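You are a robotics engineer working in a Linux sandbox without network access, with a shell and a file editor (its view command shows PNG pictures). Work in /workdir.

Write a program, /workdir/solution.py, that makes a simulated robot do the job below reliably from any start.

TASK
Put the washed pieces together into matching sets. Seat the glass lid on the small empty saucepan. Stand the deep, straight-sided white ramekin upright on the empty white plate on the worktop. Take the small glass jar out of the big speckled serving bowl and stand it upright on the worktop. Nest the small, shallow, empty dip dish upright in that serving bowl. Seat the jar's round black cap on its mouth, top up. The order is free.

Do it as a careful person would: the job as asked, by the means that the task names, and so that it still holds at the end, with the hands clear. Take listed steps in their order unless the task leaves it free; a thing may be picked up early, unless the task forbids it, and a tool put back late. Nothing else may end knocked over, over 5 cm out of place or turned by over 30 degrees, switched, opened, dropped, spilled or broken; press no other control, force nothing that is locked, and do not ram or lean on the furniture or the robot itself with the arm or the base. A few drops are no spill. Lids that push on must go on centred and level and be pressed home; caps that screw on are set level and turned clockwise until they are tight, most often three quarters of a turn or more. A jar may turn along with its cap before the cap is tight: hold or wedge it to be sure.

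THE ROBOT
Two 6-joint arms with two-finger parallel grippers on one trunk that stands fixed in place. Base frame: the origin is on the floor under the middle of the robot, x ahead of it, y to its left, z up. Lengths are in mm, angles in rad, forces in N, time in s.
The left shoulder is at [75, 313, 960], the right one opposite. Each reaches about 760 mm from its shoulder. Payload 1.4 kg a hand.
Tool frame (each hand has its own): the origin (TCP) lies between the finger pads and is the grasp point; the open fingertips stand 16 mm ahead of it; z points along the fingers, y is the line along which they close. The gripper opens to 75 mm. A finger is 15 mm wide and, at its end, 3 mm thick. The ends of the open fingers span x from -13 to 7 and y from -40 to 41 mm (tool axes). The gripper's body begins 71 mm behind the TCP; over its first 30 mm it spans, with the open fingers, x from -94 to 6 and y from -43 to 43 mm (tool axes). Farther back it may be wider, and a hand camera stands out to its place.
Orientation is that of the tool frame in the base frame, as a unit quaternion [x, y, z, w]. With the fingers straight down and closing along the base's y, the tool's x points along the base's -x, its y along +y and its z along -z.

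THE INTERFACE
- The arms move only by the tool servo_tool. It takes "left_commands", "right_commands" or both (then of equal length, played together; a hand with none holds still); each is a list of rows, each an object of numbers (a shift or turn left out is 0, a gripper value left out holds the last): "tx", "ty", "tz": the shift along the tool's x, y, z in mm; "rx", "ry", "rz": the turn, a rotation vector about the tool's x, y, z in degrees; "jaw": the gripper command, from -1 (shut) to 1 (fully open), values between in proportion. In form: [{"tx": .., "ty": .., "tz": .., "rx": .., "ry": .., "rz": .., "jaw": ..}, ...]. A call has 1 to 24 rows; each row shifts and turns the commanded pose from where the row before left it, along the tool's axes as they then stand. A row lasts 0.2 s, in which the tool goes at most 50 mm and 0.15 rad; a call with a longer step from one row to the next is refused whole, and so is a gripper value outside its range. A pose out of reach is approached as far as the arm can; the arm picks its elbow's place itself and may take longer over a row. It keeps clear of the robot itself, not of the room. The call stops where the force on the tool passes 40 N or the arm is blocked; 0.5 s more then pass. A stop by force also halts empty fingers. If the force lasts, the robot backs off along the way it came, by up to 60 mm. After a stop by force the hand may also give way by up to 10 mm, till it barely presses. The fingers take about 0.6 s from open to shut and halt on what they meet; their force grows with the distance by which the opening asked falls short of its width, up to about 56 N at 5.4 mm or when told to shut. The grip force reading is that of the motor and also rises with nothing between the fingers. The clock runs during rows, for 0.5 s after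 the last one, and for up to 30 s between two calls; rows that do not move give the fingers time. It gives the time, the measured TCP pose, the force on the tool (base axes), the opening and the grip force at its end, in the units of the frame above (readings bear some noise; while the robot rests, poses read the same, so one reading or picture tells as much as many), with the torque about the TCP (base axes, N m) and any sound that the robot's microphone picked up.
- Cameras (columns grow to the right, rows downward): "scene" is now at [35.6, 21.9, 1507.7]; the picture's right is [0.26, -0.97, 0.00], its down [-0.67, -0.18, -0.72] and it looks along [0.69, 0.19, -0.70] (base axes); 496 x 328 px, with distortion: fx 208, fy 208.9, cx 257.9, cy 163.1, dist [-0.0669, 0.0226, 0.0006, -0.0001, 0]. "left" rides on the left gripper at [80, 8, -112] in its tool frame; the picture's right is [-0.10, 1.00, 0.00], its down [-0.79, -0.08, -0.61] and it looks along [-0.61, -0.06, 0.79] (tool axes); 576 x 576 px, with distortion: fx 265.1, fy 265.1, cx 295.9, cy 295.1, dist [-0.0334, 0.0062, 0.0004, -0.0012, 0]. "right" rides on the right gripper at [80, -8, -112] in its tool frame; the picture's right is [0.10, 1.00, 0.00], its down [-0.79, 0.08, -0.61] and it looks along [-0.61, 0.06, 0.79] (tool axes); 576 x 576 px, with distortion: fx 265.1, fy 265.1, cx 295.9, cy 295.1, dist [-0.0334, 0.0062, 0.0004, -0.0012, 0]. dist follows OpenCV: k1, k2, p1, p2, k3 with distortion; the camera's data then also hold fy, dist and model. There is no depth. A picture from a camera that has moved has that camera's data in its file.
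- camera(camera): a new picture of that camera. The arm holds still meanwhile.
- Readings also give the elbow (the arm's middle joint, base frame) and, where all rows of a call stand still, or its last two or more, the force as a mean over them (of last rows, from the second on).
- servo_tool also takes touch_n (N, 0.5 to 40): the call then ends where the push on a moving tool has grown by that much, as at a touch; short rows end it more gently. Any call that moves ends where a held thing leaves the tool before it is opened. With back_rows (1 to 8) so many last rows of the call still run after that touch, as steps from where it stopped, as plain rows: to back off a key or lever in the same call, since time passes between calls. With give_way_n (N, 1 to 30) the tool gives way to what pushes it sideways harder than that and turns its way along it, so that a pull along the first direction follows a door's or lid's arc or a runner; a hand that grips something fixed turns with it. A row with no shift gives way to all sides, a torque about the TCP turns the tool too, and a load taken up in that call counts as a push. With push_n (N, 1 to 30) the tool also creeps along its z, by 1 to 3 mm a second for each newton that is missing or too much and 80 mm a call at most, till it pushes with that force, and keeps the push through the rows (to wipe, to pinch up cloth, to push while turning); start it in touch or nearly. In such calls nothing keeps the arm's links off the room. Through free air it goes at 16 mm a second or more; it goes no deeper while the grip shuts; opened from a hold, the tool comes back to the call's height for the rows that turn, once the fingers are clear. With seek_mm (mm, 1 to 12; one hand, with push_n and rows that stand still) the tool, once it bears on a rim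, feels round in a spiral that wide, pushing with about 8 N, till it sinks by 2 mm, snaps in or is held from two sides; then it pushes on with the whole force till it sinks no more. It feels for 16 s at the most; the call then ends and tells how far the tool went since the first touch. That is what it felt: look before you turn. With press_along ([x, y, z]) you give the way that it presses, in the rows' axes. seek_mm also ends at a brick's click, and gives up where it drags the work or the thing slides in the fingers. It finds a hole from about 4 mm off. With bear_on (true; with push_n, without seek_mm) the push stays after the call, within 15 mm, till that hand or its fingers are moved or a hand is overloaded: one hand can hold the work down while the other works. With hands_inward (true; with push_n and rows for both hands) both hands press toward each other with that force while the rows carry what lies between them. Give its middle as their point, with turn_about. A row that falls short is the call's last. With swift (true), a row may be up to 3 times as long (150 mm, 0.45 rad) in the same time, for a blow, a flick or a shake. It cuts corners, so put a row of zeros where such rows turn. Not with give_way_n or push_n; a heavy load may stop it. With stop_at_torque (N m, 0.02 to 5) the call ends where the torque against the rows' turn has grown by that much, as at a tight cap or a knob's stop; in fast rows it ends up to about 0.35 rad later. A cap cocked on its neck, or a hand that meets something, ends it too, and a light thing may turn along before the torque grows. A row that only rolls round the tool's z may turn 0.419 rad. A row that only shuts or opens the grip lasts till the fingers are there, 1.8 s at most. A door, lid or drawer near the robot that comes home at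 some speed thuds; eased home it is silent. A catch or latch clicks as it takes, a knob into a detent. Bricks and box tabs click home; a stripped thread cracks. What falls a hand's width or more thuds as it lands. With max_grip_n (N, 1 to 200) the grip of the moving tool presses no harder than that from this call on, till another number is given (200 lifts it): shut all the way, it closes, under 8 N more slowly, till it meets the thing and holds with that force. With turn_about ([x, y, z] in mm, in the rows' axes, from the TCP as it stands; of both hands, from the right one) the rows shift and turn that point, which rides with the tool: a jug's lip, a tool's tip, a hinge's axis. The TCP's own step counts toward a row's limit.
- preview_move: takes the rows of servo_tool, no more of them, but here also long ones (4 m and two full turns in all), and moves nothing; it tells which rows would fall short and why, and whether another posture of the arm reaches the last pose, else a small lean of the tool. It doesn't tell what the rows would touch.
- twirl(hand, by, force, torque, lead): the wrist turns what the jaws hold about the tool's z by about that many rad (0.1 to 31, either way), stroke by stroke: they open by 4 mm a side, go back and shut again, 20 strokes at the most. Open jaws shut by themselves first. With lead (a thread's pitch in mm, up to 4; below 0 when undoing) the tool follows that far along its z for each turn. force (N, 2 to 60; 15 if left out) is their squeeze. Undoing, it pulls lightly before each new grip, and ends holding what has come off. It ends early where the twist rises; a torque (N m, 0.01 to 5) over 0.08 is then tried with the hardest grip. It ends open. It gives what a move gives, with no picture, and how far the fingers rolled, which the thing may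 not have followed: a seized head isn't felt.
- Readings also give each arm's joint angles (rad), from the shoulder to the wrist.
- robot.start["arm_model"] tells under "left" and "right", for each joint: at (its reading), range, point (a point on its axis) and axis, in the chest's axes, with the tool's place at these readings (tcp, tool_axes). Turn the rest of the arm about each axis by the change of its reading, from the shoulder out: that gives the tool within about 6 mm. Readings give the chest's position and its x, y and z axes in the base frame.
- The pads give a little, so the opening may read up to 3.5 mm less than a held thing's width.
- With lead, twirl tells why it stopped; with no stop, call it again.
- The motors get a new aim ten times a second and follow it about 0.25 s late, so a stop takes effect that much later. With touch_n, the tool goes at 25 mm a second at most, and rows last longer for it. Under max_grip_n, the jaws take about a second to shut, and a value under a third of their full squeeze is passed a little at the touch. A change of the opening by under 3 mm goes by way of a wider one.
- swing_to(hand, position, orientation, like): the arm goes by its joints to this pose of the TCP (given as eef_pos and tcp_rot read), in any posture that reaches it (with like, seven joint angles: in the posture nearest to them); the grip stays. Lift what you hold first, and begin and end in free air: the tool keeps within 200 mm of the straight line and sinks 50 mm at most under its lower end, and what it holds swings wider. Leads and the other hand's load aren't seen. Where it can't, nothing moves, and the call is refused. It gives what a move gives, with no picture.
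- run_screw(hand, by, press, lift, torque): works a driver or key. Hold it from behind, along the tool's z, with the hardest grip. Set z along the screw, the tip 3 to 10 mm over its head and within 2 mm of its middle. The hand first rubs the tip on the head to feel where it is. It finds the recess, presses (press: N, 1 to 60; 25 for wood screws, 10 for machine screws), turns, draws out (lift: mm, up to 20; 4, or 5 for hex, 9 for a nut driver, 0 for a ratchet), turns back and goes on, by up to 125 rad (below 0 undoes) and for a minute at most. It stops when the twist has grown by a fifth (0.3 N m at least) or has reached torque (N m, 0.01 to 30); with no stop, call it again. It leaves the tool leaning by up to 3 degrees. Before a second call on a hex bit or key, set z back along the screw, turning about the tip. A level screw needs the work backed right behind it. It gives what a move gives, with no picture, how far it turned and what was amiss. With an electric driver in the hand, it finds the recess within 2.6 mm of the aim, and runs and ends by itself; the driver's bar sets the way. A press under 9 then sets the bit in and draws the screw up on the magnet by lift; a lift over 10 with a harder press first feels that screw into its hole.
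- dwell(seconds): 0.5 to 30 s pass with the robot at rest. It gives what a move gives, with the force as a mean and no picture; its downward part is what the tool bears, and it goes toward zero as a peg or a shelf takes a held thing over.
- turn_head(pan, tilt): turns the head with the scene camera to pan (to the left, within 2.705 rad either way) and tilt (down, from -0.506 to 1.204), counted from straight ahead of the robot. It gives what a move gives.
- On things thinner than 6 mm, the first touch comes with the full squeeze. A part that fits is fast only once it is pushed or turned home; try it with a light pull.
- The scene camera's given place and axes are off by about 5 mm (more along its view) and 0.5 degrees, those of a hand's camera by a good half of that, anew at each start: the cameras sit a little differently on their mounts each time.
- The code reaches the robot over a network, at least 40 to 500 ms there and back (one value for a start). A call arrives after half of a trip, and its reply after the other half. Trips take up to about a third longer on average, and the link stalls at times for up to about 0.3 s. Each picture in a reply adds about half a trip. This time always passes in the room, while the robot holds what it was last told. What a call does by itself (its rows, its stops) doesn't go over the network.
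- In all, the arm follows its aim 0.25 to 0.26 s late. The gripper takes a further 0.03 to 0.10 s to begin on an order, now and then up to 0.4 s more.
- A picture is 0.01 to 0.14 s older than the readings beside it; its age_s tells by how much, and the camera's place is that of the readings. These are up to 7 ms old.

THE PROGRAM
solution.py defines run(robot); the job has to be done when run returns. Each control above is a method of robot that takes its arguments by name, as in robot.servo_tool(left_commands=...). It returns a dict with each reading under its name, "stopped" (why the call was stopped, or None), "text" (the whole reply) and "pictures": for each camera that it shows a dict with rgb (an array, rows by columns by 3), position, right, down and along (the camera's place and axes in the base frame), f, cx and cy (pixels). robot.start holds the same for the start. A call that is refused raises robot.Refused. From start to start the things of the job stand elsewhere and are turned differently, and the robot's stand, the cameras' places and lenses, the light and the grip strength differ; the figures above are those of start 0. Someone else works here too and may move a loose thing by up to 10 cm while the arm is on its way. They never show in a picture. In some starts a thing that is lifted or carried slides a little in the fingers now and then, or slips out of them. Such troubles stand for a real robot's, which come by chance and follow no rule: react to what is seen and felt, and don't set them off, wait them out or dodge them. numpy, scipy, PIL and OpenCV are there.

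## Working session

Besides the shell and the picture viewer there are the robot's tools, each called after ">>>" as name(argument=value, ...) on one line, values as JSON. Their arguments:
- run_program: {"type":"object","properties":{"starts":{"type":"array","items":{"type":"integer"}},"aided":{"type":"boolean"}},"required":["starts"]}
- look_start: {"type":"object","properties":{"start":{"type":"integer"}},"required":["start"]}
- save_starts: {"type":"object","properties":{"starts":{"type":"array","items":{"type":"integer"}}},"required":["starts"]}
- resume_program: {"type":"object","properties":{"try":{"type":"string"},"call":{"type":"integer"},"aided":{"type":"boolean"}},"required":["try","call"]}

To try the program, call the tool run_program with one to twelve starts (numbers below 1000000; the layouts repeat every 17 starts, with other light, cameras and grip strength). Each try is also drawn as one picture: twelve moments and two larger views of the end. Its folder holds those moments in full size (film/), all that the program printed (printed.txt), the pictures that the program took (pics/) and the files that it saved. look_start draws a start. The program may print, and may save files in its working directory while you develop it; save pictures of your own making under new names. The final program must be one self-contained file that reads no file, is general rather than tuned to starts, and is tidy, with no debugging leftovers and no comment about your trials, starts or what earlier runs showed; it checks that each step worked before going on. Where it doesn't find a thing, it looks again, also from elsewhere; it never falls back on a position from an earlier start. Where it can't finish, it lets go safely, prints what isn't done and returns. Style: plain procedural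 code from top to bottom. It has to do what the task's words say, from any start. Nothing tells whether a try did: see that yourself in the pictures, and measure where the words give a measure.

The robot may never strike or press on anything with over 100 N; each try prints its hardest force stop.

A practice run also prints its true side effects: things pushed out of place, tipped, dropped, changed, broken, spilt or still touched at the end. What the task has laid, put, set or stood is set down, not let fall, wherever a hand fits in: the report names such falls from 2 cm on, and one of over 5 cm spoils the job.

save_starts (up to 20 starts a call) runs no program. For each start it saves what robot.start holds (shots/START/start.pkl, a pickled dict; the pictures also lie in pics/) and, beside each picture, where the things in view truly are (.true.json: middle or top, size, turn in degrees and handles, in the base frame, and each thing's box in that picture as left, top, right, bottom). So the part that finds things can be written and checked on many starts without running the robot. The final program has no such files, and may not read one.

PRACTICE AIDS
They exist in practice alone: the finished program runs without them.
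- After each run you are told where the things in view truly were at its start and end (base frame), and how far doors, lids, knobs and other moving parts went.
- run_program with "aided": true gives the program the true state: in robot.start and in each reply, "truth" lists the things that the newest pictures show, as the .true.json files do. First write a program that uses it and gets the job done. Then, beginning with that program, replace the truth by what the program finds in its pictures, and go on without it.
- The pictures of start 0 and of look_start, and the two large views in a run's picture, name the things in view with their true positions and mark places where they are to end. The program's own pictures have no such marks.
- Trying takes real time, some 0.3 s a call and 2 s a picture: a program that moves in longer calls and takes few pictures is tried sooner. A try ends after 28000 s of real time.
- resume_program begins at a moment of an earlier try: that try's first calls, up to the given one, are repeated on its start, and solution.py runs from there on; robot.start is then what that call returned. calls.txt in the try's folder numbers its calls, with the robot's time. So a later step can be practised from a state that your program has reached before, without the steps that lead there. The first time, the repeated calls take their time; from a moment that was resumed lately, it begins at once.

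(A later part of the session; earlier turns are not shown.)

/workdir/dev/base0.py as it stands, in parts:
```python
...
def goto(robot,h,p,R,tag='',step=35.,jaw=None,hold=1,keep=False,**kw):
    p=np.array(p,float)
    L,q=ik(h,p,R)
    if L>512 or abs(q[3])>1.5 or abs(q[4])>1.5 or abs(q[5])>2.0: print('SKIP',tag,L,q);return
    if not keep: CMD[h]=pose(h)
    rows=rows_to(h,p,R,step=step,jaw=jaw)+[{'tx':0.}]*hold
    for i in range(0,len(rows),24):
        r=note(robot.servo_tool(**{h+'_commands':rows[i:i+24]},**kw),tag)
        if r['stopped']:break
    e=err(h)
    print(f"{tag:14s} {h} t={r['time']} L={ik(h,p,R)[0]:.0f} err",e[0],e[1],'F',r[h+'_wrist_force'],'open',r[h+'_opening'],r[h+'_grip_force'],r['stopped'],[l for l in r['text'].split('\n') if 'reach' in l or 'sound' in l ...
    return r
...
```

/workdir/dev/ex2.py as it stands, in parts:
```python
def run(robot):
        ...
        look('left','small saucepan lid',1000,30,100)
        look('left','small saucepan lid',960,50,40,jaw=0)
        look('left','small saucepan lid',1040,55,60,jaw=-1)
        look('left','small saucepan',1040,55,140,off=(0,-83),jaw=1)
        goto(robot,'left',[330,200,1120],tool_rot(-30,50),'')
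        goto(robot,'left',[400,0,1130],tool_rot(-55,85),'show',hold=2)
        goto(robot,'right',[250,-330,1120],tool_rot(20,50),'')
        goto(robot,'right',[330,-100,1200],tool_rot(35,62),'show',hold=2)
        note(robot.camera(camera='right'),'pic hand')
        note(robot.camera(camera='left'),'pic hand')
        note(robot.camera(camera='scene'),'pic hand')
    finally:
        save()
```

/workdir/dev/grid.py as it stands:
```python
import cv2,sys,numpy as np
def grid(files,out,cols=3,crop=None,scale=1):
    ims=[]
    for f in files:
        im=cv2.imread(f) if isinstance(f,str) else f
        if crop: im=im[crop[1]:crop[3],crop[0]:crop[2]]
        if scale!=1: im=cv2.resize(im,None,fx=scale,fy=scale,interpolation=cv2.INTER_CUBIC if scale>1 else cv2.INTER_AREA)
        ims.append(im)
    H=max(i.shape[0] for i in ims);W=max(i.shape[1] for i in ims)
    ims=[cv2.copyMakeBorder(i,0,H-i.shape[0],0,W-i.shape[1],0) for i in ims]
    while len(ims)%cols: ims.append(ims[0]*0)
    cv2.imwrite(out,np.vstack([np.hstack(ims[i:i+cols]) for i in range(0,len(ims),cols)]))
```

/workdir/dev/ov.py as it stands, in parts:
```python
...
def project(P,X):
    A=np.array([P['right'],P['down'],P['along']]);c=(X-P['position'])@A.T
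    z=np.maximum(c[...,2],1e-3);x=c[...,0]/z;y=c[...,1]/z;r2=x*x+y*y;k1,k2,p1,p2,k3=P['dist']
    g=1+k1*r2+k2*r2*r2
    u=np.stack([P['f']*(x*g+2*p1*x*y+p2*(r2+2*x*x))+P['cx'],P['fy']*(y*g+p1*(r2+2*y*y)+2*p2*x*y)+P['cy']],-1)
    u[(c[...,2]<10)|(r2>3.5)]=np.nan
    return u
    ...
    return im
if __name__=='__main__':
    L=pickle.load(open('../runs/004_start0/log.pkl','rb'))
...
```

>>> run_program(starts=[3,8,15], aided=true)

```text
start 3: the program ran to its end; ended at 84 s after 44 calls; force stops 0; side effects: none; picture: runs/005_start3/film.png
truly, at the start (base frame, mm): small saucepan lid middle [431.0, 70.0, 929.0], turned -169.0 degrees; small saucepan middle [679.0, 138.0, 949.0], turned 94.0 degrees; ramekin middle [399.0, -226.0, 923.0], turned -154.0 degrees; side plate middle [630.0, -155.0, 910.0], turned -90.0 degrees; green pesto jar middle [630.0, -375.0, 950.0], turned -90.0 degrees; right worktop top [770.0, -135.0, 900.0], turned -90.0 degrees; dip dish middle [453.0, -430.0, 915.0], turned 118.0 degrees; serving bowl middle [630.0, -375.0, 942.0], turned -90.0 degrees; lid middle [450.0, -110.0, 906.0], turned -90.0 degrees; inset hob front knob middle [515.0, 288.0, 920.0], turned to 0.0 degrees (shut 0.0, open 240.0); inset hob rear knob middle [620.0, 288.0, 920.0], turned to 0.0 degrees (shut 0.0, open 240.0); top utensil chest drawer middle [592.0, -150.0, 779.0], slid to 0.0 (shut 0.0, open 475.0); right pan cupboard door middle [394.0, 388.0, 510.0], turned to 0.0 degrees (shut 0.0, open 108.0); second utensil chest drawer middle [592.0, -150.0, 635.0], slid to 0.0 (shut 0.0, open 475.0)
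truly, at the end (base frame, mm): small saucepan lid middle [431.0, 70.0, 929.0], turned -169.0 degrees; small saucepan middle [679.0, 138.0, 949.0], turned 94.0 degrees; ramekin middle [399.0, -226.0, 923.0], turned -154.0 degrees; side plate middle [630.0, -155.0, 910.0], turned -90.0 degrees; green pesto jar middle [630.0, -375.0, 950.0], turned -90.0 degrees; right worktop top [770.0, -135.0, 900.0], turned -90.0 degrees; dip dish middle [453.0, -430.0, 915.0], turned 118.0 degrees; serving bowl middle [630.0, -375.0, 942.0], turned -90.0 degrees; lid middle [450.0, -110.0, 906.0], turned -90.0 degrees; inset hob front knob middle [515.0, 288.0, 920.0], turned to 0.0 degrees (shut 0.0, open 240.0); inset hob rear knob middle [620.0, 288.0, 920.0], turned to 0.0 degrees (shut 0.0, open 240.0); top utensil chest drawer middle [592.0, -150.0, 779.0], slid to 0.0 (shut 0.0, open 475.0)
truly, parts that move: inset hob front knob turns from 0 (shut) to 240 (open) degrees: 0 at the start, 0 to 0 on the way, 0 at the end; inset hob rear knob turns from 0 (shut) to 240 (open) degrees: 0 at the start, 0 to 0 on the way, 0 at the end; top utensil chest drawer slides from 0 (shut) to 475 (open) mm: 0 at the start, 0 to 0 on the way, 0 at the end; right pan cupboard door turns from 0 (shut) to 108 (open) degrees: 0 at the start, 0 to 0 on the way, 0 at the end; second utensil chest drawer slides from 0 (shut) to 475 (open) mm: 0 at the start, 0 to 0 on the way, 0 at the end; hob isolator switch turns from 0 (shut) to 90 (open) degrees: 90 at the start, 90 to 90 on the way, 90 at the end; table hob rear knob turns from 0 (shut) to 240 (open) degrees: 0 at the start, 0 to 0 on the way, 0 at the end
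ight t=17.4 L=483 err [ 0.64 -0.42  0.06] [-0.05 -0.34 -0.18] F [-6.0, 1.1, -2.4] open 74.9 0.0 None []
dip dish       right t=21.7 L=412 err [ 2.63  1.81 -2.22] [0.38 1.09 1.05] F [1.5, -0.3, 2.0] open 74.9 0.0 None []
dip dish       right t=27.5 L=412 err [-0.17 -1.49 -0.42] [-0.18  0.1  -0.9 ] F [3.5, -1.0, 2.4] open 74.9 0.1 None []
dip dish       right t=31.4 L=402 err [-0.73  1.7   1.94] [-0.31  0.07  0.74] F [3.4, -0.3, 2.8] open 74.9 0.0 None []
green pesto jar right t=34.4 L=455 err [-4.76 -2.19  2.59] [ 0.05 -0.46 -0.82] F [-4.6, 0.2, -3.5] open 74.9 0.0 None []
green pesto jar right t=37.1 L=456 err [ 1.18  1.1  -1.28] [ 0.24  0.55 -0.  ] F [-5.3, 0.4, -2.5] open 38.2 0.0 None []
green pesto jar right t=40.2 L=444 err [ 4.82 -1.13 -1.14] [-0.13 -0.69  0.21] F [2.9, 0.2, 1.5] open 0.0 44.6 None []
side plate     right t=43.6 L=463 err [-4.54 -1.37  2.68] [ 0.14 -0.48 -0.03] F [-3.1, -0.8, -1.9] open 74.9 0.0 None []
ramekin        right t=47.0 L=372 err [2.55 2.86 0.2 ] [-0.19  0.01  0.36] F [2.5, 1.6, 1.3] open 74.9 0.1 None []
ramekin        right t=50.0 L=423 err [-2.28 -1.53 -1.62] [-0.22  0.46 -0.3 ] F [-2.6, 1.1, -3.8] open 74.9 0.1 None []
park           right t=54.8 L=424 err [ 0.4  1.5 -0.2] [0.42 0.4  0.8 ] F [-2.6, 3.2, -3.6] open 74.9 0.1 None []
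SKIP lid 546.3570971861677 [-0.81  0.86  0.24  1.52  0.   -0.  ]
SKIP lid 527.0447966698667 [-0.81  1.07  0.24  1.39  0.   -0.  ]
SKIP ramekin 542.4566852498778 [-0.92  0.97  0.24  1.32 -0.04 -0.99]
SKIP ramekin 542.4566852498778 [-1.07  0.97  0.24  1.32  0.04  0.99]
small saucepan lid left t=58.9 L=456 err [1.2  4.15 5.7 ] [-0.41 -0.7   0.76] F [-2.7, 1.4, -2.5] open 74.9 0.0 None []
small saucepan lid left t=62.0 L=314 err [ 2.84 -2.25 -2.01] [0.39 0.75 0.12] F [3.9, -1.7, 2.0] open 38.2 0.0 None []
small saucepan lid left t=64.7 L=348 err [-0.53  0.9  -3.81] [ 0.    0.   -0.13] F [0.9, -0.3, -1.3] open 0.0 44.8 None []
small saucepan left t=68.0 L=491 err [-3.57 -3.51 10.9 ] [-0.32 -0.89 -1.11] F [-2.2, 0.0, -0.4] open 74.9 0.1 None []
               left t=71.7 L=368 err [ 3.  -2.4 -2. ] [-0.06 -0.15  0.71] F [3.0, -0.9, 5.0] open 74.9 0.0 None []
show           left t=74.5 L=312 err [-2.4  4.7  2.6] [0.1  0.23 0.57] F [-0.4, 1.3, 1.6] open 74.9 0.1 None []
               right t=78.1 L=365 err [ 1.8 -2.8  0.4] [ 0.07 -0.11 -1.31] F [-0.3, -2.2, 1.8] open 74.9 0.1 None []
show           right t=81.2 L=411 err [-3.8 -1.2 -5.2] [-0.67  0.42  0.68] F [-0.1, -2.7, -2.8] open 74.9 0.1 None []

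start 8: the program ran to its end; ended at 79 s after 52 calls; force stops 0; side effects: none; picture: runs/005_start8/film.png
truly, at the start (base frame, mm): small saucepan lid middle [462.0, 215.0, 929.0], turned 177.0 degrees; small saucepan middle [696.0, 254.0, 949.0], turned 82.0 degrees; ramekin middle [422.0, -121.0, 923.0], turned 65.0 degrees; side plate middle [661.0, -51.0, 910.0], turned -3.0 degrees; green pesto jar middle [630.0, -275.0, 950.0], turned -90.0 degrees; right worktop top [770.0, -35.0, 900.0], turned -90.0 degrees; dip dish middle [460.0, -290.0, 915.0], turned 177.0 degrees; serving bowl middle [630.0, -275.0, 942.0], turned -90.0 degrees; lid middle [450.0, -10.0, 906.0], turned -90.0 degrees; inset hob front knob middle [515.0, 388.0, 920.0], turned to 0.0 degrees (shut 0.0, open 240.0); inset hob rear knob middle [620.0, 388.0, 920.0], turned to 0.0 degrees (shut 0.0, open 240.0); top utensil chest drawer middle [592.0, -50.0, 779.0], slid to 0.0 (shut 0.0, open 475.0); right pan cupboard door middle [394.0, 488.0, 510.0], turned to 0.0 degrees (shut 0.0, open 108.0)
truly, at the end (base frame, mm): small saucepan lid middle [462.0, 215.0, 929.0], turned 177.0 degrees; small saucepan middle [696.0, 254.0, 949.0], turned 82.0 degrees; ramekin middle [422.0, -121.0, 923.0], turned 65.0 degrees; side plate middle [661.0, -51.0, 910.0], turned -3.0 degrees; green pesto jar middle [630.0, -275.0, 950.0], turned -90.0 degrees; right worktop top [770.0, -35.0, 900.0], turned -90.0 degrees; dip dish middle [460.0, -290.0, 915.0], turned 177.0 degrees; serving bowl middle [630.0, -275.0, 942.0], turned -90.0 degrees; lid middle [450.0, -10.0, 906.0], turned -90.0 degrees; top utensil chest drawer middle [592.0, -50.0, 779.0], slid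 to 0.0 (shut 0.0, open 475.0)
truly, parts that move: inset hob front knob turns from 0 (shut) to 240 (open) degrees: 0 at the start, 0 to 0 on the way, 0 at the end; inset hob rear knob turns from 0 (shut) to 240 (open) degrees: 0 at the start, 0 to 0 on the way, 0 at the end; top utensil chest drawer slides from 0 (shut) to 475 (open) mm: 0 at the start, 0 to 0 on the way, 0 at the end; right pan cupboard door turns from 0 (shut) to 108 (open) degrees: 0 at the start, 0 to 0 on the way, 0 at the end; hob isolator switch turns from 0 (shut) to 90 (open) degrees: 90 at the start, 90 to 90 on the way, 90 at the end; second utensil chest drawer slides from 0 (shut) to 475 (open) mm: 0 at the start, 0 to 0 on the way, 0 at the end
0.0 None []
dip dish       right t=22.4 L=404 err [ 0.79 -2.03  0.28] [ 0.   -0.16 -0.87] F [2.8, 0.3, 2.1] open 75.0 0.2 None []
dip dish       right t=25.4 L=394 err [ 0.04  1.58 -0.46] [-0.37  0.18  0.65] F [2.6, 0.0, 2.1] open 75.0 0.1 None []
green pesto jar right t=27.5 L=452 err [-6.12 -2.31  0.79] [ 0.01 -0.05 -0.36] F [-4.4, -1.1, -2.3] open 75.0 0.0 None []
green pesto jar right t=29.3 L=452 err [2.16 0.01 1.52] [ 0.02 -0.05 -0.1 ] F [-5.3, -2.1, -1.9] open 38.1 0.1 None []
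green pesto jar right t=31.5 L=442 err [ 5.65 -0.52 -5.94] [-0.1   0.33 -0.1 ] F [0.5, 0.0, -2.6] open 0.0 40.0 None []
side plate     right t=34.0 L=505 err [-3.54 -1.72 11.88] [ 0.4  -1.54 -0.31] F [-2.2, -1.0, -1.3] open 74.8 0.0 None []
ramekin        right t=36.4 L=405 err [ 2.42  2.06 -2.5 ] [-0.32  0.51  0.34] F [1.7, 0.5, 2.6] open 74.8 0.1 None []
ramekin        right t=38.4 L=450 err [-3.65  0.37  1.48] [ 0.13 -0.08  0.05] F [-3.2, 0.2, -3.4] open 74.8 0.0 None []
park           right t=42.8 L=424 err [ 0.1 -0.5  0.9] [0.11 0.38 0.35] F [-2.6, 4.5, -5.4] open 74.8 0.1 None []
lid            left t=47.2 L=497 err [6.04 4.99 1.3 ] [-0.04 -1.    0.86] F [-5.2, 3.9, -4.6] open 75.0 0.0 None []
lid            left t=49.2 L=469 err [-0.16  0.15  2.68] [-0.36  0.03 -0.35] F [1.6, 0.3, 2.1] open 75.0 0.0 None []
ramekin        left t=52.1 L=486 err [  0.68  -0.94 -16.94] [ 1.83  1.79 -0.23] F [-2.7, 3.5, -4.1] open 75.0 0.0 None []
ramekin        left t=56.9 L=486 err [-0.82 -2.14  4.66] [-1.03 -0.33  0.26] F [4.6, -5.4, 3.9] open 75.0 0.1 None []
small saucepan lid left t=60.9 L=441 err [ 1.42  0.86 -1.1 ] [ 0.32 -0.59 -0.56] F [-1.1, -0.3, -2.3] open 75.0 0.0 None []
small saucepan lid left t=62.7 L=296 err [ 0.78 -0.94  5.89] [-0.35  0.2   0.24] F [4.4, -1.7, 0.8] open 38.1 0.0 None []
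small saucepan lid left t=64.6 L=335 err [-2.71 -0.27 -4.51] [-0.3   0.2   0.12] F [0.0, -0.5, -2.4] open 0.0 40.2 None []
small saucepan left t=67.0 L=479 err [-0.01 -0.6   9.5 ] [-0.23 -1.09 -0.24] F [-7.8, 1.3, -5.3] open 75.0 0.1 None []
               left t=69.6 L=368 err [4.4 0.4 0.8] [0.3  0.02 0.6 ] F [1.8, -0.3, 2.3] open 75.0 0.0 None []
show           left t=72.2 L=312 err [-4.9 -0.   2.6] [-0.2   0.04  0.21] F [-0.8, -0.2, 2.5] open 75.0 0.0 None []
               right t=75.4 L=365 err [ 1.5 -3.8 -0.7] [-0.68  0.08 -0.61] F [-0.6, -1.5, 3.7] open 74.8 0.1 None []
show           right t=78.1 L=411 err [-5.4  0.7 -2.7] [0.23 0.7  0.45] F [-0.9, -1.6, -2.2] open 74.8 0.1 None []

start 15: the program ran to its end; ended at 86 s after 50 calls; force stops 0; side effects: none; picture: runs/005_start15/film.png
truly, at the start (base frame, mm): small saucepan lid middle [453.0, 273.0, 929.0], turned -8.0 degrees; small saucepan middle [675.0, 325.0, 949.0], turned 90.0 degrees; ramekin middle [445.0, -7.0, 923.0], turned 153.0 degrees; side plate middle [630.0, 45.0, 910.0], turned -90.0 degrees; green pesto jar middle [630.0, -175.0, 950.0], turned -90.0 degrees; right worktop top [770.0, 65.0, 900.0], turned -90.0 degrees; dip dish middle [405.0, -131.0, 915.0], turned 77.0 degrees; serving bowl middle [630.0, -175.0, 942.0], turned -90.0 degrees; lid middle [450.0, 90.0, 906.0], turned -90.0 degrees; inset hob front knob middle [515.0, 488.0, 920.0], turned to 0.0 degrees (shut 0.0, open 240.0); hob isolator switch middle [600.0, -331.0, 720.0], turned to 90.0 degrees (shut 0.0, open 90.0); inset hob rear knob middle [620.0, 488.0, 920.0], turned to 0.0 degrees (shut 0.0, open 240.0); top utensil chest drawer middle [592.0, 50.0, 779.0], slid to 0.0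 (shut 0.0, open 475.0)
truly, at the end (base frame, mm): small saucepan lid middle [453.0, 273.0, 929.0], turned -8.0 degrees; small saucepan middle [675.0, 325.0, 949.0], turned 90.0 degrees; ramekin middle [445.0, -7.0, 923.0], turned 153.0 degrees; side plate middle [630.0, 45.0, 910.0], turned -90.0 degrees; green pesto jar middle [630.0, -175.0, 950.0], turned -90.0 degrees; right worktop top [770.0, 65.0, 900.0], turned -90.0 degrees; dip dish middle [405.0, -131.0, 915.0], turned 77.0 degrees; serving bowl middle [630.0, -175.0, 942.0], turned -90.0 degrees; lid middle [450.0, 90.0, 906.0], turned -90.0 degrees; top utensil chest drawer middle [592.0, 50.0, 779.0], slid to 0.0 (shut 0.0, open 475.0)
truly, parts that move: inset hob front knob turns from 0 (shut) to 240 (open) degrees: 0 at the start, 0 to 0 on the way, 0 at the end; hob isolator switch turns from 0 (shut) to 90 (open) degrees: 90 at the start, 90 to 90 on the way, 90 at the end; inset hob rear knob turns from 0 (shut) to 240 (open) degrees: 0 at the start, 0 to 0 on the way, 0 at the end; top utensil chest drawer slides from 0 (shut) to 475 (open) mm: 0 at the start, 0 to 0 on the way, 0 at the end; second utensil chest drawer slides from 0 (shut) to 475 (open) mm: 0 at the start, 0 to 0 on the way, 0 at the end
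1.62] [0.01 0.84 0.84] F [2.6, 1.8, 2.6] open 75.1 0.0 None []
dip dish       right t=25.2 L=395 err [ 1.03 -2.1  -0.92] [-0.08  0.09 -0.72] F [4.3, 2.0, 2.6] open 75.1 0.0 None []
dip dish       right t=28.6 L=386 err [-1.45  1.15 -0.16] [-0.27 -0.28  0.68] F [1.8, 1.3, 0.9] open 75.1 0.0 None []
green pesto jar right t=31.4 L=461 err [-3.79 -0.95  0.89] [0.15 0.29 0.01] F [-4.7, -0.5, -3.1] open 75.1 0.0 None []
green pesto jar right t=33.6 L=463 err [-1.45  0.02  1.22] [0.15 0.29 0.01] F [-5.8, -1.2, -1.8] open 38.1 0.1 None []
green pesto jar right t=36.2 L=449 err [ 8.82  1.12 -7.64] [-0.15  0.05 -0.41] F [0.7, -0.7, 0.7] open 0.0 44.8 None []
SKIP side plate 516.5016386046378 [ 0.54  0.81  0.24  1.21  0.   -0.  ]
ramekin        right t=39.2 L=459 err [-2.91 -4.42  6.7 ] [ 0.43 -1.45 -0.1 ] F [-2.6, -2.0, -2.0] open 0.0 44.8 None []
ramekin        right t=41.6 L=497 err [ 0.69  3.17 -0.12] [-0.4   0.43 -0.22] F [-3.7, -1.1, -2.4] open 0.0 44.8 None []
park           right t=46.6 L=424 err [ 0.2  3.4 -1.1] [0.89 0.28 0.78] F [-2.0, 3.0, -2.4] open 0.0 44.7 None []
lid            left t=50.6 L=460 err [1.42 4.1  4.  ] [-0.34 -0.85  0.6 ] F [-4.9, 3.5, -4.0] open 75.1 0.0 None []
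lid            left t=53.0 L=423 err [ 2.51 -1.72  5.28] [-0.24  0.06  0.03] F [0.2, 0.5, 1.9] open 75.1 0.0 None []
ramekin        left t=56.2 L=439 err [ -0.71  -1.63 -11.44] [ 0.75  1.02 -0.49] F [3.7, -1.3, 1.8] open 75.1 0.0 None []
ramekin        left t=61.4 L=439 err [-0.01  0.87 -1.04] [-0.19  0.25  0.65] F [2.4, -1.7, 2.3] open 75.1 0.1 None []
small saucepan lid left t=65.8 L=431 err [-1.32 -1.23  2.1 ] [ 0.11 -0.89 -1.02] F [-2.5, -0.7, -2.3] open 75.1 0.1 None []
small saucepan lid left t=68.2 L=284 err [ 2.07  0.9  -0.11] [0.02 0.67 0.13] F [1.4, -0.8, 0.8] open 38.1 0.0 None []
small saucepan lid left t=70.3 L=326 err [-0.97 -0.17 -3.81] [-0.14  0.08  0.24] F [-0.1, 1.1, -2.9] open 0.0 44.2 None []
small saucepan left t=73.0 L=457 err [-1.93  3.23  9.8 ] [-0.28 -1.25  0.36] F [-4.7, 0.7, -2.4] open 74.8 0.1 None []
               left t=75.8 L=368 err [3.3 0.1 0.4] [0.04 0.47 0.3 ] F [3.1, -0.1, 3.4] open 74.8 0.1 None []
show           left t=78.4 L=312 err [-4.8  0.6  2.2] [ 0.33 -0.33 -0.14] F [-0.1, 0.5, 0.4] open 74.8 0.0 None []
               right t=81.8 L=365 err [ 3.7 -3.9 -2.5] [-0.65 -0.13 -1.13] F [0.6, -1.8, 2.3] open 0.0 44.9 None []
show           right t=84.6 L=411 err [-4.6  0.  -3.8] [-0.2   0.94  0.8 ] F [-0.2, -1.7, -3.1] open 0.0 44.4 None []
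```

```bash
cd /workdir/runs; ls; grep -h SKIP 00[5-7]*/printed.txt
```

```text
002_start11
003_start0
004_start0
005_start15
005_start3
005_start8
SKIP side plate 516.5016386046378 [ 0.54  0.81  0.24  1.21  0.   -0.  ]
SKIP lid 546.3570971861677 [-0.81  0.86  0.24  1.52  0.   -0.  ]
SKIP lid 527.0447966698667 [-0.81  1.07  0.24  1.39  0.   -0.  ]
SKIP ramekin 542.4566852498778 [-0.92  0.97  0.24  1.32 -0.04 -0.99]
SKIP ramekin 542.4566852498778 [-1.07  0.97  0.24  1.32  0.04  0.99]
```

```bash
cd /workdir/dev; python3 -c "
from grid import *;import glob
f=sorted(glob.glob('../runs/005_start8/pics/*.png'))[-3:]
print(f)
g=lambda im:(255*(im/255.)**0.6).astype(np.uint8)
grid([g(cv2.imread(x)) for x in f[:2]],'/tmp/a.png',2,None,1.4)
"
```

```text
['../runs/005_start8/pics/061_right.png', '../runs/005_start8/pics/062_left.png', '../runs/005_start8/pics/063_scene.png']
```

View /tmp/a.png

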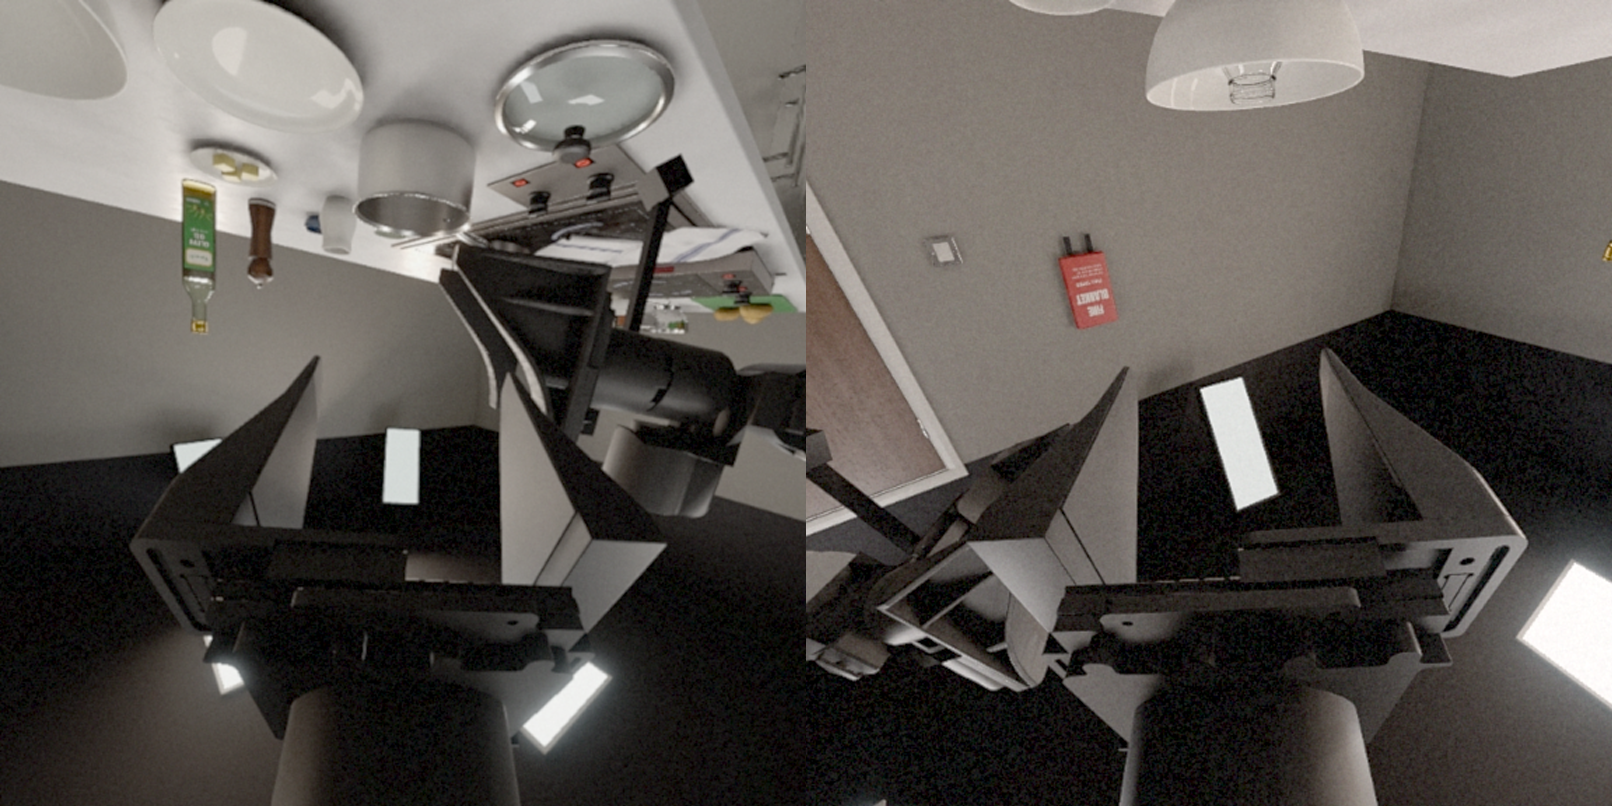

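```bash
cd /workdir/dev; cat > vis0.py <<'E'
import numpy as np, cv2
from scipy.spatial.transform import Rotation as Rot
TOP=900.
def rotv(v): return Rot.from_rotvec(v).as_matrix()
# profile: (r, z, flag) from the axis at the foot, outwards, up, and back to the axis.
# flag: 0 only as an outline, 1 also as a crease;  sign: brightness step expected
PROFILES={
 'ramekin':[(0,0,0),(40,0,0),(42,2,0),(43.5,37,0),(45,38,0),(45,44.5,1),(43.5,46,0),(41.8,46,0),(40.5,44.5,1),(39,6,0),(0,5,0)],
 'dish':[(0,0,0),(21,0,0),(22,3,0),(31,8,0),(38,16.5,0),(42.5,28.7,1),(41.7,30,0),(40.3,30,0),(39.7,28.7,1),(35.5,17.5,0),(29,10,0),(19,5,0),(0,4,0)],
 'bowl':[(0,0,0),(45,0,0),(46,6,0),(68,17,0),(87,36,0),(99,58,0),(106,83,1),(105,85,0),(102.5,85,0),(101.5,83,1),(95,60,0),(83,39,0),(65,21,0),(42,8,0),(0,7,0)],
 'plate':[(0,0,0),(60,0,0),(62,4,0),(100,18,1),(99,20,0),(96,20,0),(62,9,0),(0,7,0)],
 'pan':[(0,0,0),(78,0,0),(83,5,0),(83,86,0),(89,89,1),(88,90,0),(82,89,0),(81,87,1),(81,5,0),(0,4,0)],
 'lid':[(0,0,0),(78,0,0),(78,7,0),(90,8,1),(90,10,0),(76,17,1),(50,26,0),(11,31,1),(8.5,40,0),(17,48,0),(17,53,0),(10,58,0),(0,58,0)],
 'cap':[(0,0,0),(25.5,0,0),(25,12,0),(24,13,0),(0,13,0)],
 'jar':[(0,0,0),(27,0,0),(30,3,0),(30,58,0),(27,67,0),(23,72,0),(22,76,0),(22,85,1),(19.5,86,0),(0,86,0)],
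}
def make_shape(prof):
    a=np.array(prof,float);r,z=a[:,0],a[:,1]
    d=np.diff(a[:,:2],axis=0);n=np.c_[d[:,1],-d[:,0]];n/=np.linalg.norm(n,axis=1)[:,None]
    k=4
    img=np.zeros((int(z.max()*k)+1+2*40*k,int(r.max()*k)+1+40*k),np.uint8)
    poly=np.round(np.c_[r*k,z*k+40*k]*16).astype(np.int32)
    cv2.fillPoly(img,[poly],1,shift=4)
    sd=(cv2.distanceTransform(1-img,cv2.DIST_L2,5)-cv2.distanceTransform(img,cv2.DIST_L2,5))/k
    return dict(r=r,z=z,flag=a[:,2],n=n,sd=sd,R=r.max(),H=z.max())
SHAPES={k:make_shape(v) for k,v in PROFILES.items()}
def distance(S,X):
    rho=np.hypot(X[...,0],X[...,1]);sd=S['sd']
    i=np.clip(np.round((X[...,2]+40)*4),0,sd.shape[0]-1).astype(int);j=np.minimum(np.round(rho*4),sd.shape[1]-1).astype(int)
    return sd[i,j]
def hidden(S,X,eye,slack):
    v=eye-X;L=np.linalg.norm(v,axis=1);v=v/L[:,None]
    mid=np.array([0,0,S['H']/2]);rad=np.hypot(S['R'],S['H']/2)
    tc=((mid-X)*v).sum(1);near=(np.linalg.norm(X+tc[:,None]*v-mid,axis=1)<rad)&(tc>-rad)
    out=np.zeros(len(X),bool)
    if near.any():
        t=np.clip(tc[near,None]+np.arange(-rad,rad,1.5),1.5,L[near,None])
        out[near]=(distance(S,X[near,None]+t[...,None]*v[near,None])<slack).any(1)
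    return out
def contour(S,eye,gap):
    """points, tangents, outward directions, and profile place"""
    d=np.hypot(eye[0],eye[1]);a0=np.arctan2(eye[1],eye[0]);r,z,n=S['r'],S['z'],S['n']
    out=[]
    for i in range(1,len(r)-1):
        m=max(12,int(2*np.pi*r[i]/gap));a=(np.arange(m)+.5)*2*np.pi/m
        f0=n[i-1,0]*(d*np.cos(a)-r[i])+n[i-1,1]*(eye[2]-z[i]);f1=n[i,0]*(d*np.cos(a)-r[i])+n[i,1]*(eye[2]-z[i])
        convex=n[i-1,0]*n[i,1]-n[i-1,1]*n[i,0]>0
        sil=(f0*f1<0)&convex
        keep=sil|((S['flag'][i]!=0)&((f0>0)|(f1>0)))
        a=a[keep]+a0;o=np.ones_like(a)
        out.append(np.c_[r[i]*np.cos(a),r[i]*np.sin(a),z[i]*o,-np.sin(a),np.cos(a),0*o,i*o,sil[keep]])
    for i in range(len(r)-1):
        if n[i,0]<0.05: continue
        c=(r[i]-n[i,1]*(eye[2]-z[i])/n[i,0])/max(d,1e-6)
        if abs(c)>=1: continue
        L=np.hypot(r[i+1]-r[i],z[i+1]-z[i]);m=int(round(L/gap))
        s=(np.arange(m)+.5)/max(m,1);o=np.ones(m)
        for a in (a0+np.arccos(c),a0-np.arccos(c)):
            rr=r[i]+s*(r[i+1]-r[i])
            out.append(np.c_[rr*np.cos(a),rr*np.sin(a),z[i]+s*(z[i+1]-z[i]),-n[i,1]*np.cos(a)*o,-n[i,1]*np.sin(a)*o,n[i,0]*o,i+s,o])
    c=np.vstack(out)
    return c[~hidden(S,c[:,:3],eye,-0.45)]
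def project(P,R,t,X):
    c=(X-t)@R
    z=np.maximum(c[...,2],1e-3);x=c[...,0]/z;y=c[...,1]/z;r2=np.minimum(x*x+y*y,9);k1,k2,p1,p2,k3=P['dist']
    g=1+k1*r2+k2*r2*r2
    u=np.stack([P['f']*(x*g+2*p1*x*y+p2*(r2+2*x*x))+P['cx'],P['fy']*(y*g+p1*(r2+2*y*y)+2*p2*x*y)+P['cy']],-1)
    u[(c[...,2]<20)|(r2>3.5)]=-1e4
    return u
def campose(P): 
    return Rot.from_matrix(np.array([P['right'],P['down'],P['along']]).T).as_matrix(),np.array(P['position'],float)
def prepare(P,hand):
    rgb=P['rgb'].astype(np.float32);L=np.log(cv2.GaussianBlur(rgb,(0,0),0.8)+25)
    gx=cv2.Sobel(L,cv2.CV_32F,1,0,scale=1/8);gy=cv2.Sobel(L,cv2.CV_32F,0,1,scale=1/8)
    mix=np.array([[1/3,1/3,1/3],[.5,.5,-1],[.7,-.7,0]],np.float32).T
    gx=gx@mix;gy=gy@mix
    e=(gx*gx+gy*gy).sum(2);e0=4*np.median(e)+0.004**2
    den=e+e0+cv2.GaussianBlur(e,(0,0),3)*0.7
    A=(gx*gx-gy*gy).sum(2)/den;B=(2*gx*gy).sum(2)/den
    free=np.ones(e.shape,np.uint8)
    if hand:
        dark=(cv2.GaussianBlur(rgb.mean(2),(0,0),1.5)<0).astype(np.uint8)
        free[:]=hand(P)
    free[:4]=0;free[-4:]=0;free[:,:4]=0;free[:,-4:]=0
    return dict(P=P,gx=gx,gy=gy,A=A,B=B,free=free,e0=e0)
def sample(im,u,near=False):
    u=u.astype(np.float32);sh=u.shape[:-1];u=u.reshape(sh[0],-1,2)
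    o=cv2.remap(im,u[...,0],u[...,1],cv2.INTER_NEAREST if near else cv2.INTER_LINEAR,borderMode=cv2.BORDER_CONSTANT)
    return o.reshape(sh+im.shape[2:])
def outline(V,R,t,things,gap_px=4):
    P=V['P'];res={}
    for k,(c,Q) in things.items():
        S=SHAPES[k];eye=(t-c)@Q
        con=contour(S,eye,max(1.5,gap_px*np.linalg.norm(eye)/P['f']))
        X=con[:,:3]@Q.T+c;T=con[:,3:6]@Q.T
        u=project(P,R,t,X);ok=sample(V['free'],u[:,None],True)[:,0]>0
        for k2,(c2,Q2) in things.items():
            if k2!=k and k2!='jar' and ok.any(): ok[ok]=~hidden(SHAPES[k2],(X[ok]-c2)@Q2,(t-c2)@Q2,0.6)
        if ok.sum()<6: continue
        X,T,u,con=X[ok],T[ok],u[ok],con[ok]
        tu=project(P,R,t,X+0.1*T)-u;ln=np.linalg.norm(tu,axis=1);tu/=ln[:,None]+1e-9
        n=np.c_[tu[:,1],-tu[:,0]]
        g=np.stack([((project(P,R,t,X+0.1*e)-u)*n).sum(1)*10 for e in np.eye(3)],1)
        w=np.clip(ln*10*np.linalg.norm(eye)/P['f'],0,1)
        res[k]=dict(X=X,u=u,n=n,g=g,con=con,w=w)
    return res
def oriented(V,u,n):
    c2=n[...,0]**2-n[...,1]**2;s2=2*n[...,0]*n[...,1]
    return sample(V['A'],u)*c2+sample(V['B'],u)*s2
def edges(V,o,W):
    d=np.arange(-W,W+.01,.5);n=o['n'];tg=np.c_[-n[:,1],n[:,0]]
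    u=o['u'][:,None,None]+d[None,:,None,None]*n[:,None,None]+np.array([-1.5,0,1.5])[None,None,:,None]*tg[:,None,None]
    gx=sample(V['gx'],u).mean(2);gy=sample(V['gy'],u).mean(2)
    gn=gx*n[:,None,0,None]+gy*n[:,None,1,None];gt=gx*tg[:,None,0,None]+gy*tg[:,None,1,None]
    e=(gn*gn).sum(2);et=(gt*gt).sum(2);m=np.sqrt(e)
    peak=(m[:,1:-1]>=m[:,:-2])&(m[:,1:-1]>m[:,2:])
    off=d[1:-1]+0.25*(m[:,:-2]-m[:,2:])/np.minimum(m[:,:-2]-2*m[:,1:-1]+m[:,2:],-1e-9)*peak
    loc=cv2.GaussianBlur(e.astype(np.float32),(0,1),sigmaX=5,borderType=cv2.BORDER_REPLICATE)
    s=(np.maximum(e-2*et,0)/(e+V['e0']+0.7*loc))[:,1:-1]*peak
    return off,s,gn[:,1:-1,0]
def draw(V,O,k=2,marks=None):
    im=(255*(V['P']['rgb'][:,:,::-1]/255.)**0.75).astype(np.uint8);im=cv2.resize(im,None,fx=k,fy=k,interpolation=cv2.INTER_CUBIC)
    for o in O.values():
        for v,s in zip(o['u'],o['con'][:,7]): cv2.circle(im,tuple(np.round(((v+.5)*k-.5)*16).astype(int)),12,(0,0,255) if s else (255,80,0),-1,cv2.LINE_AA,4)
    return im
E
cat > data.py <<'E'
import pickle,glob,numpy as np
from vis0 import *
NAMES={'small saucepan lid':'lid','small saucepan':'pan','ramekin':'ramekin','side plate':'plate','green pesto jar':'jar','dip dish':'dish','serving bowl':'bowl','lid':'cap'}
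def things_of(tr):
    o={}
    for t in tr:
        if t['name'] in NAMES:
            c=np.array(t['centre'],float);c[2]=t['foot_top_z'][0]
            if t['name']=='small saucepan':
                a=np.radians(t['yaw']);c[:2]-=83*np.array([np.cos(a),np.sin(a)])
            o[NAMES[t['name']]]=(c,np.eye(3))
    return o
def load(run):
    L=pickle.load(open(run+'/log.pkl','rb'));T={};last={};out=[]
    for r in L:
        T.update(things_of(r.get('truth',[])));last.update({k:v for k,v in r.items() if k not in('pictures','truth')})
        for c,P in r.get('pictures',{}).items(): out.append(dict(run=run,cam=c,P=P,things=dict(T),read=dict(last),tag=r['tag']))
    return out
def handmask(hand,opening):
    def f(P):
        m=np.ones(P['rgb'].shape[:2],np.uint8)
        Rc=np.array([[.1 if hand=='right' else -.1,1,0],[-.79,.08 if hand=='right' else -.08,-.61],[-.61,.06 if hand=='right' else -.06,.79]]).T;Rc=Rot.from_matrix(Rc).as_matrix()
        tc=np.array([80,-8 if hand=='right' else 8,-112.])
        for s in(-1,1):
            pts=np.array([(x,s*(opening/2+y),z) for x,y,z in[(4,-3,19),(4,6,19),(-10,-3,19),(-10,6,19),(9,-3,-65),(9,24,-65),(-80,-3,-65),(-80,24,-65),(9,19,-25)]])
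            cv2.fillConvexPoly(m,cv2.convexHull(np.round(project(P,Rc,tc,pts)).astype(np.int32)),0)
        m[375:,60:520]=0
        return m
    return f
E
cat > cal1.py <<'E'
from data import *
from grid import grid
import sys
def fit_cam(D,verbose=False):
    P=D['P'];hand=D['cam'] if D['cam']!='scene' else None
    V=prepare(P,handmask(hand,D['read'][hand+'_opening']) if hand else None);R,t=campose(P);R0,t0=R.copy(),t.copy()
    O=outline(V,R,t,D['things'],6)
    if sum(len(o['u']) for o in O.values())<60: return
    X=np.vstack([o['X'] for o in O.values()]);n=np.vstack([o['n'] for o in O.values()]);w=np.concatenate([o['w'] for o in O.values()])
    Vb=dict(A=cv2.GaussianBlur(V['A'],(0,0),1.5),B=cv2.GaussianBlur(V['B'],(0,0),1.5))
    rng=np.radians(np.arange(-6,6.1,.6)) if hand else np.radians(np.arange(-1.5,1.6,.5))
    best=(-1,)
    for c in np.radians([-4,-2,0,2,4] if hand else [0]):
        G=np.array([(a,b,c) for a in rng for b in rng]);Rs=Rot.from_rotvec(G).as_matrix()
        Xc=(X-t)@R
        u=project(P,np.eye(3),np.zeros(3),np.einsum('nj,gjk->gnk',Xc,Rs))
        s=oriented(Vb,u,n[None])@w
        if s.max()>best[0]:best=(s.max(),Rs[s.argmax()])
    R=R@best[1]
    x=np.r_[0,0,0,Rot.from_matrix(R@R0.T).as_rotvec()]
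    pri=np.diag(1/np.r_[[10.]*3,[.08]*3]**2)
    for sig,W in[(4,12),(2.5,8),(1.5,5),(1,4),(.8,3)]:
        O=outline(V,R,t,D['things'])
        E=[edges(V,o,W) for o in O.values()]
        off=np.vstack([e[0] for e in E]);s=np.vstack([e[1] for e in E])
        X=np.vstack([o['X'] for o in O.values()]);g=np.vstack([o['g'] for o in O.values()]);w=np.concatenate([o['w'] for o in O.values()])
        J=-np.c_[g,np.cross(X-t,g)];dx=np.zeros(6)
        for it in range(8):
            k=s*np.exp(-.5*((off-(J@dx)[:,None])/sig)**2);tot=k.sum(1)
            y=(k*off).sum(1)/(tot+1e-9);ww=w*tot/(tot+.15)/max(sig,1)**2*.3
            H=J.T@(J*ww[:,None])+pri;dx=np.linalg.solve(H,J.T@(ww*y)-pri@x)
        t=t+dx[:3];R=rotv(dx[3:])@R;x=np.r_[t-t0,Rot.from_matrix(R@R0.T).as_rotvec()]
    D.update(V=V,R=R,t=t,x=x,cov=np.linalg.inv(H),q=(tot>.15).mean())
    return D
if __name__=='__main__':
    np.set_printoptions(precision=1,suppress=True,linewidth=200)
    ALL=[]
    for run in ['004_start0','005_start3','005_start8','005_start15']:
        for D in load('../runs/'+run)[3:]:
            if D['tag']=='pic hand' and D['cam']=='left':continue
            if fit_cam(D): ALL.append(D)
    pickle.dump([{k:v for k,v in D.items() if k!='V'} for D in ALL],open('/tmp/all.pkl','wb'))
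    grid([draw(D['V'],outline(D['V'],D['R'],D['t'],D['things']),1.5)[:560] for D in [ALL[i] for i in (1,6,9,12,16,20)]],'/tmp/a.png',2)
    for D in ALL[:23]: print(D['cam'],D['tag'],D['x'][:3],np.degrees(D['x'][3:]),np.sqrt(np.diag(D['cov']))[:3],round(D['q'],2))
E
time python3 cal1.py
```

```text
scene scene [-0.2 -3.1  2.9] [ 0.1  0.4 -0.4] [3.6 5.3 4.5] 0.78
right pic dip dish [ 0.9 -0.1 -2.5] [-1.7 -2.1  2.2] [0.6 0.5 1. ] 0.7
right pic dip dish [ 0.7  1.1 -3.2] [-1.5 -2.1  2.6] [0.6 0.6 0.8] 0.71
right pic dip dish [1.  1.7 1. ] [-2.3 -1.9  1.3] [0.7 0.6 0.6] 0.66
right pic dip dish [ 0.7  1.2 -1.3] [-2.2 -2.3  1.6] [0.5 0.5 0.6] 0.66
right pic green pesto jar [4.4 1.8 0.5] [-2.6 -1.2  1.6] [0.4 0.5 0.7] 0.6
right pic green pesto jar [-0.5  7.  -0.1] [-3.  -1.7 -0.1] [0.2 0.5 0.3] 0.58
right pic green pesto jar [4.8 0.9 0.4] [-2.5 -1.2  1.8] [0.4 0.5 0.7] 0.62
right pic ramekin [ 1.2  1.9 -2. ] [-1.3 -2.8  1.8] [0.5 0.6 0.6] 0.7
right pic ramekin [ 1.4  2.9 -1.8] [-1.3 -2.7  1.8] [0.3 0.4 0.4] 0.66
right pic ramekin [-0.5  2.9 -1.4] [-1.4 -2.8  2.1] [0.5 0.6 0.7] 0.69
left pic lid [-6.2 -3.5 -2.2] [-2.8 -2.8  0.4] [0.4 0.6 0.6] 0.63
left pic lid [-6.7 -2.7 -5.3] [-2.8 -2.9  0.5] [0.3 0.3 0.3] 0.62
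left pic lid [-5.9 -2.6  2.9] [-2.4 -2.9 -0.4] [0.4 0.5 0.3] 0.57
left pic lid [-7.1 -4.9 -1.7] [-2.8 -2.8  0.3] [0.5 0.6 0.6] 0.65
left pic small saucepan lid [-5.1  0.2 -0.1] [-1.6 -3.8  0.2] [0.5 0.6 0.7] 0.63
left pic small saucepan lid [-3.5  1.3 -0.1] [-1.6 -3.8  0.1] [0.2 0.4 0.5] 0.52
left pic small saucepan lid [-4.9  1.7  5.8] [-0.6 -4.1 -0.9] [0.2 0.4 0.4] 0.46
left pic small saucepan lid [-0.7  3.7  8.3] [-1.6 -2.7 -0.6] [0.5 0.6 0.6] 0.52
left pic small saucepan [0.9 3.1 2.8] [-1.6 -3.4 -0.3] [0.7 1.9 1.7] 0.67
left pic small saucepan [-2.7  8.6  0.2] [-2.6 -3.8 -0.7] [0.4 1.4 0.7] 0.66
left pic side plate [-7.5 -2.3  2.4] [-2.4 -2.8 -0.1] [0.6 0.7 0.7] 0.62
scene scene [ 3.7  0.2 -3.1] [ 0.1  0.1 -0.1] [3.2 4.2 3.9] 0.77
real	0m21.336s
user	0m19.918s
sys	0m1.741s
```

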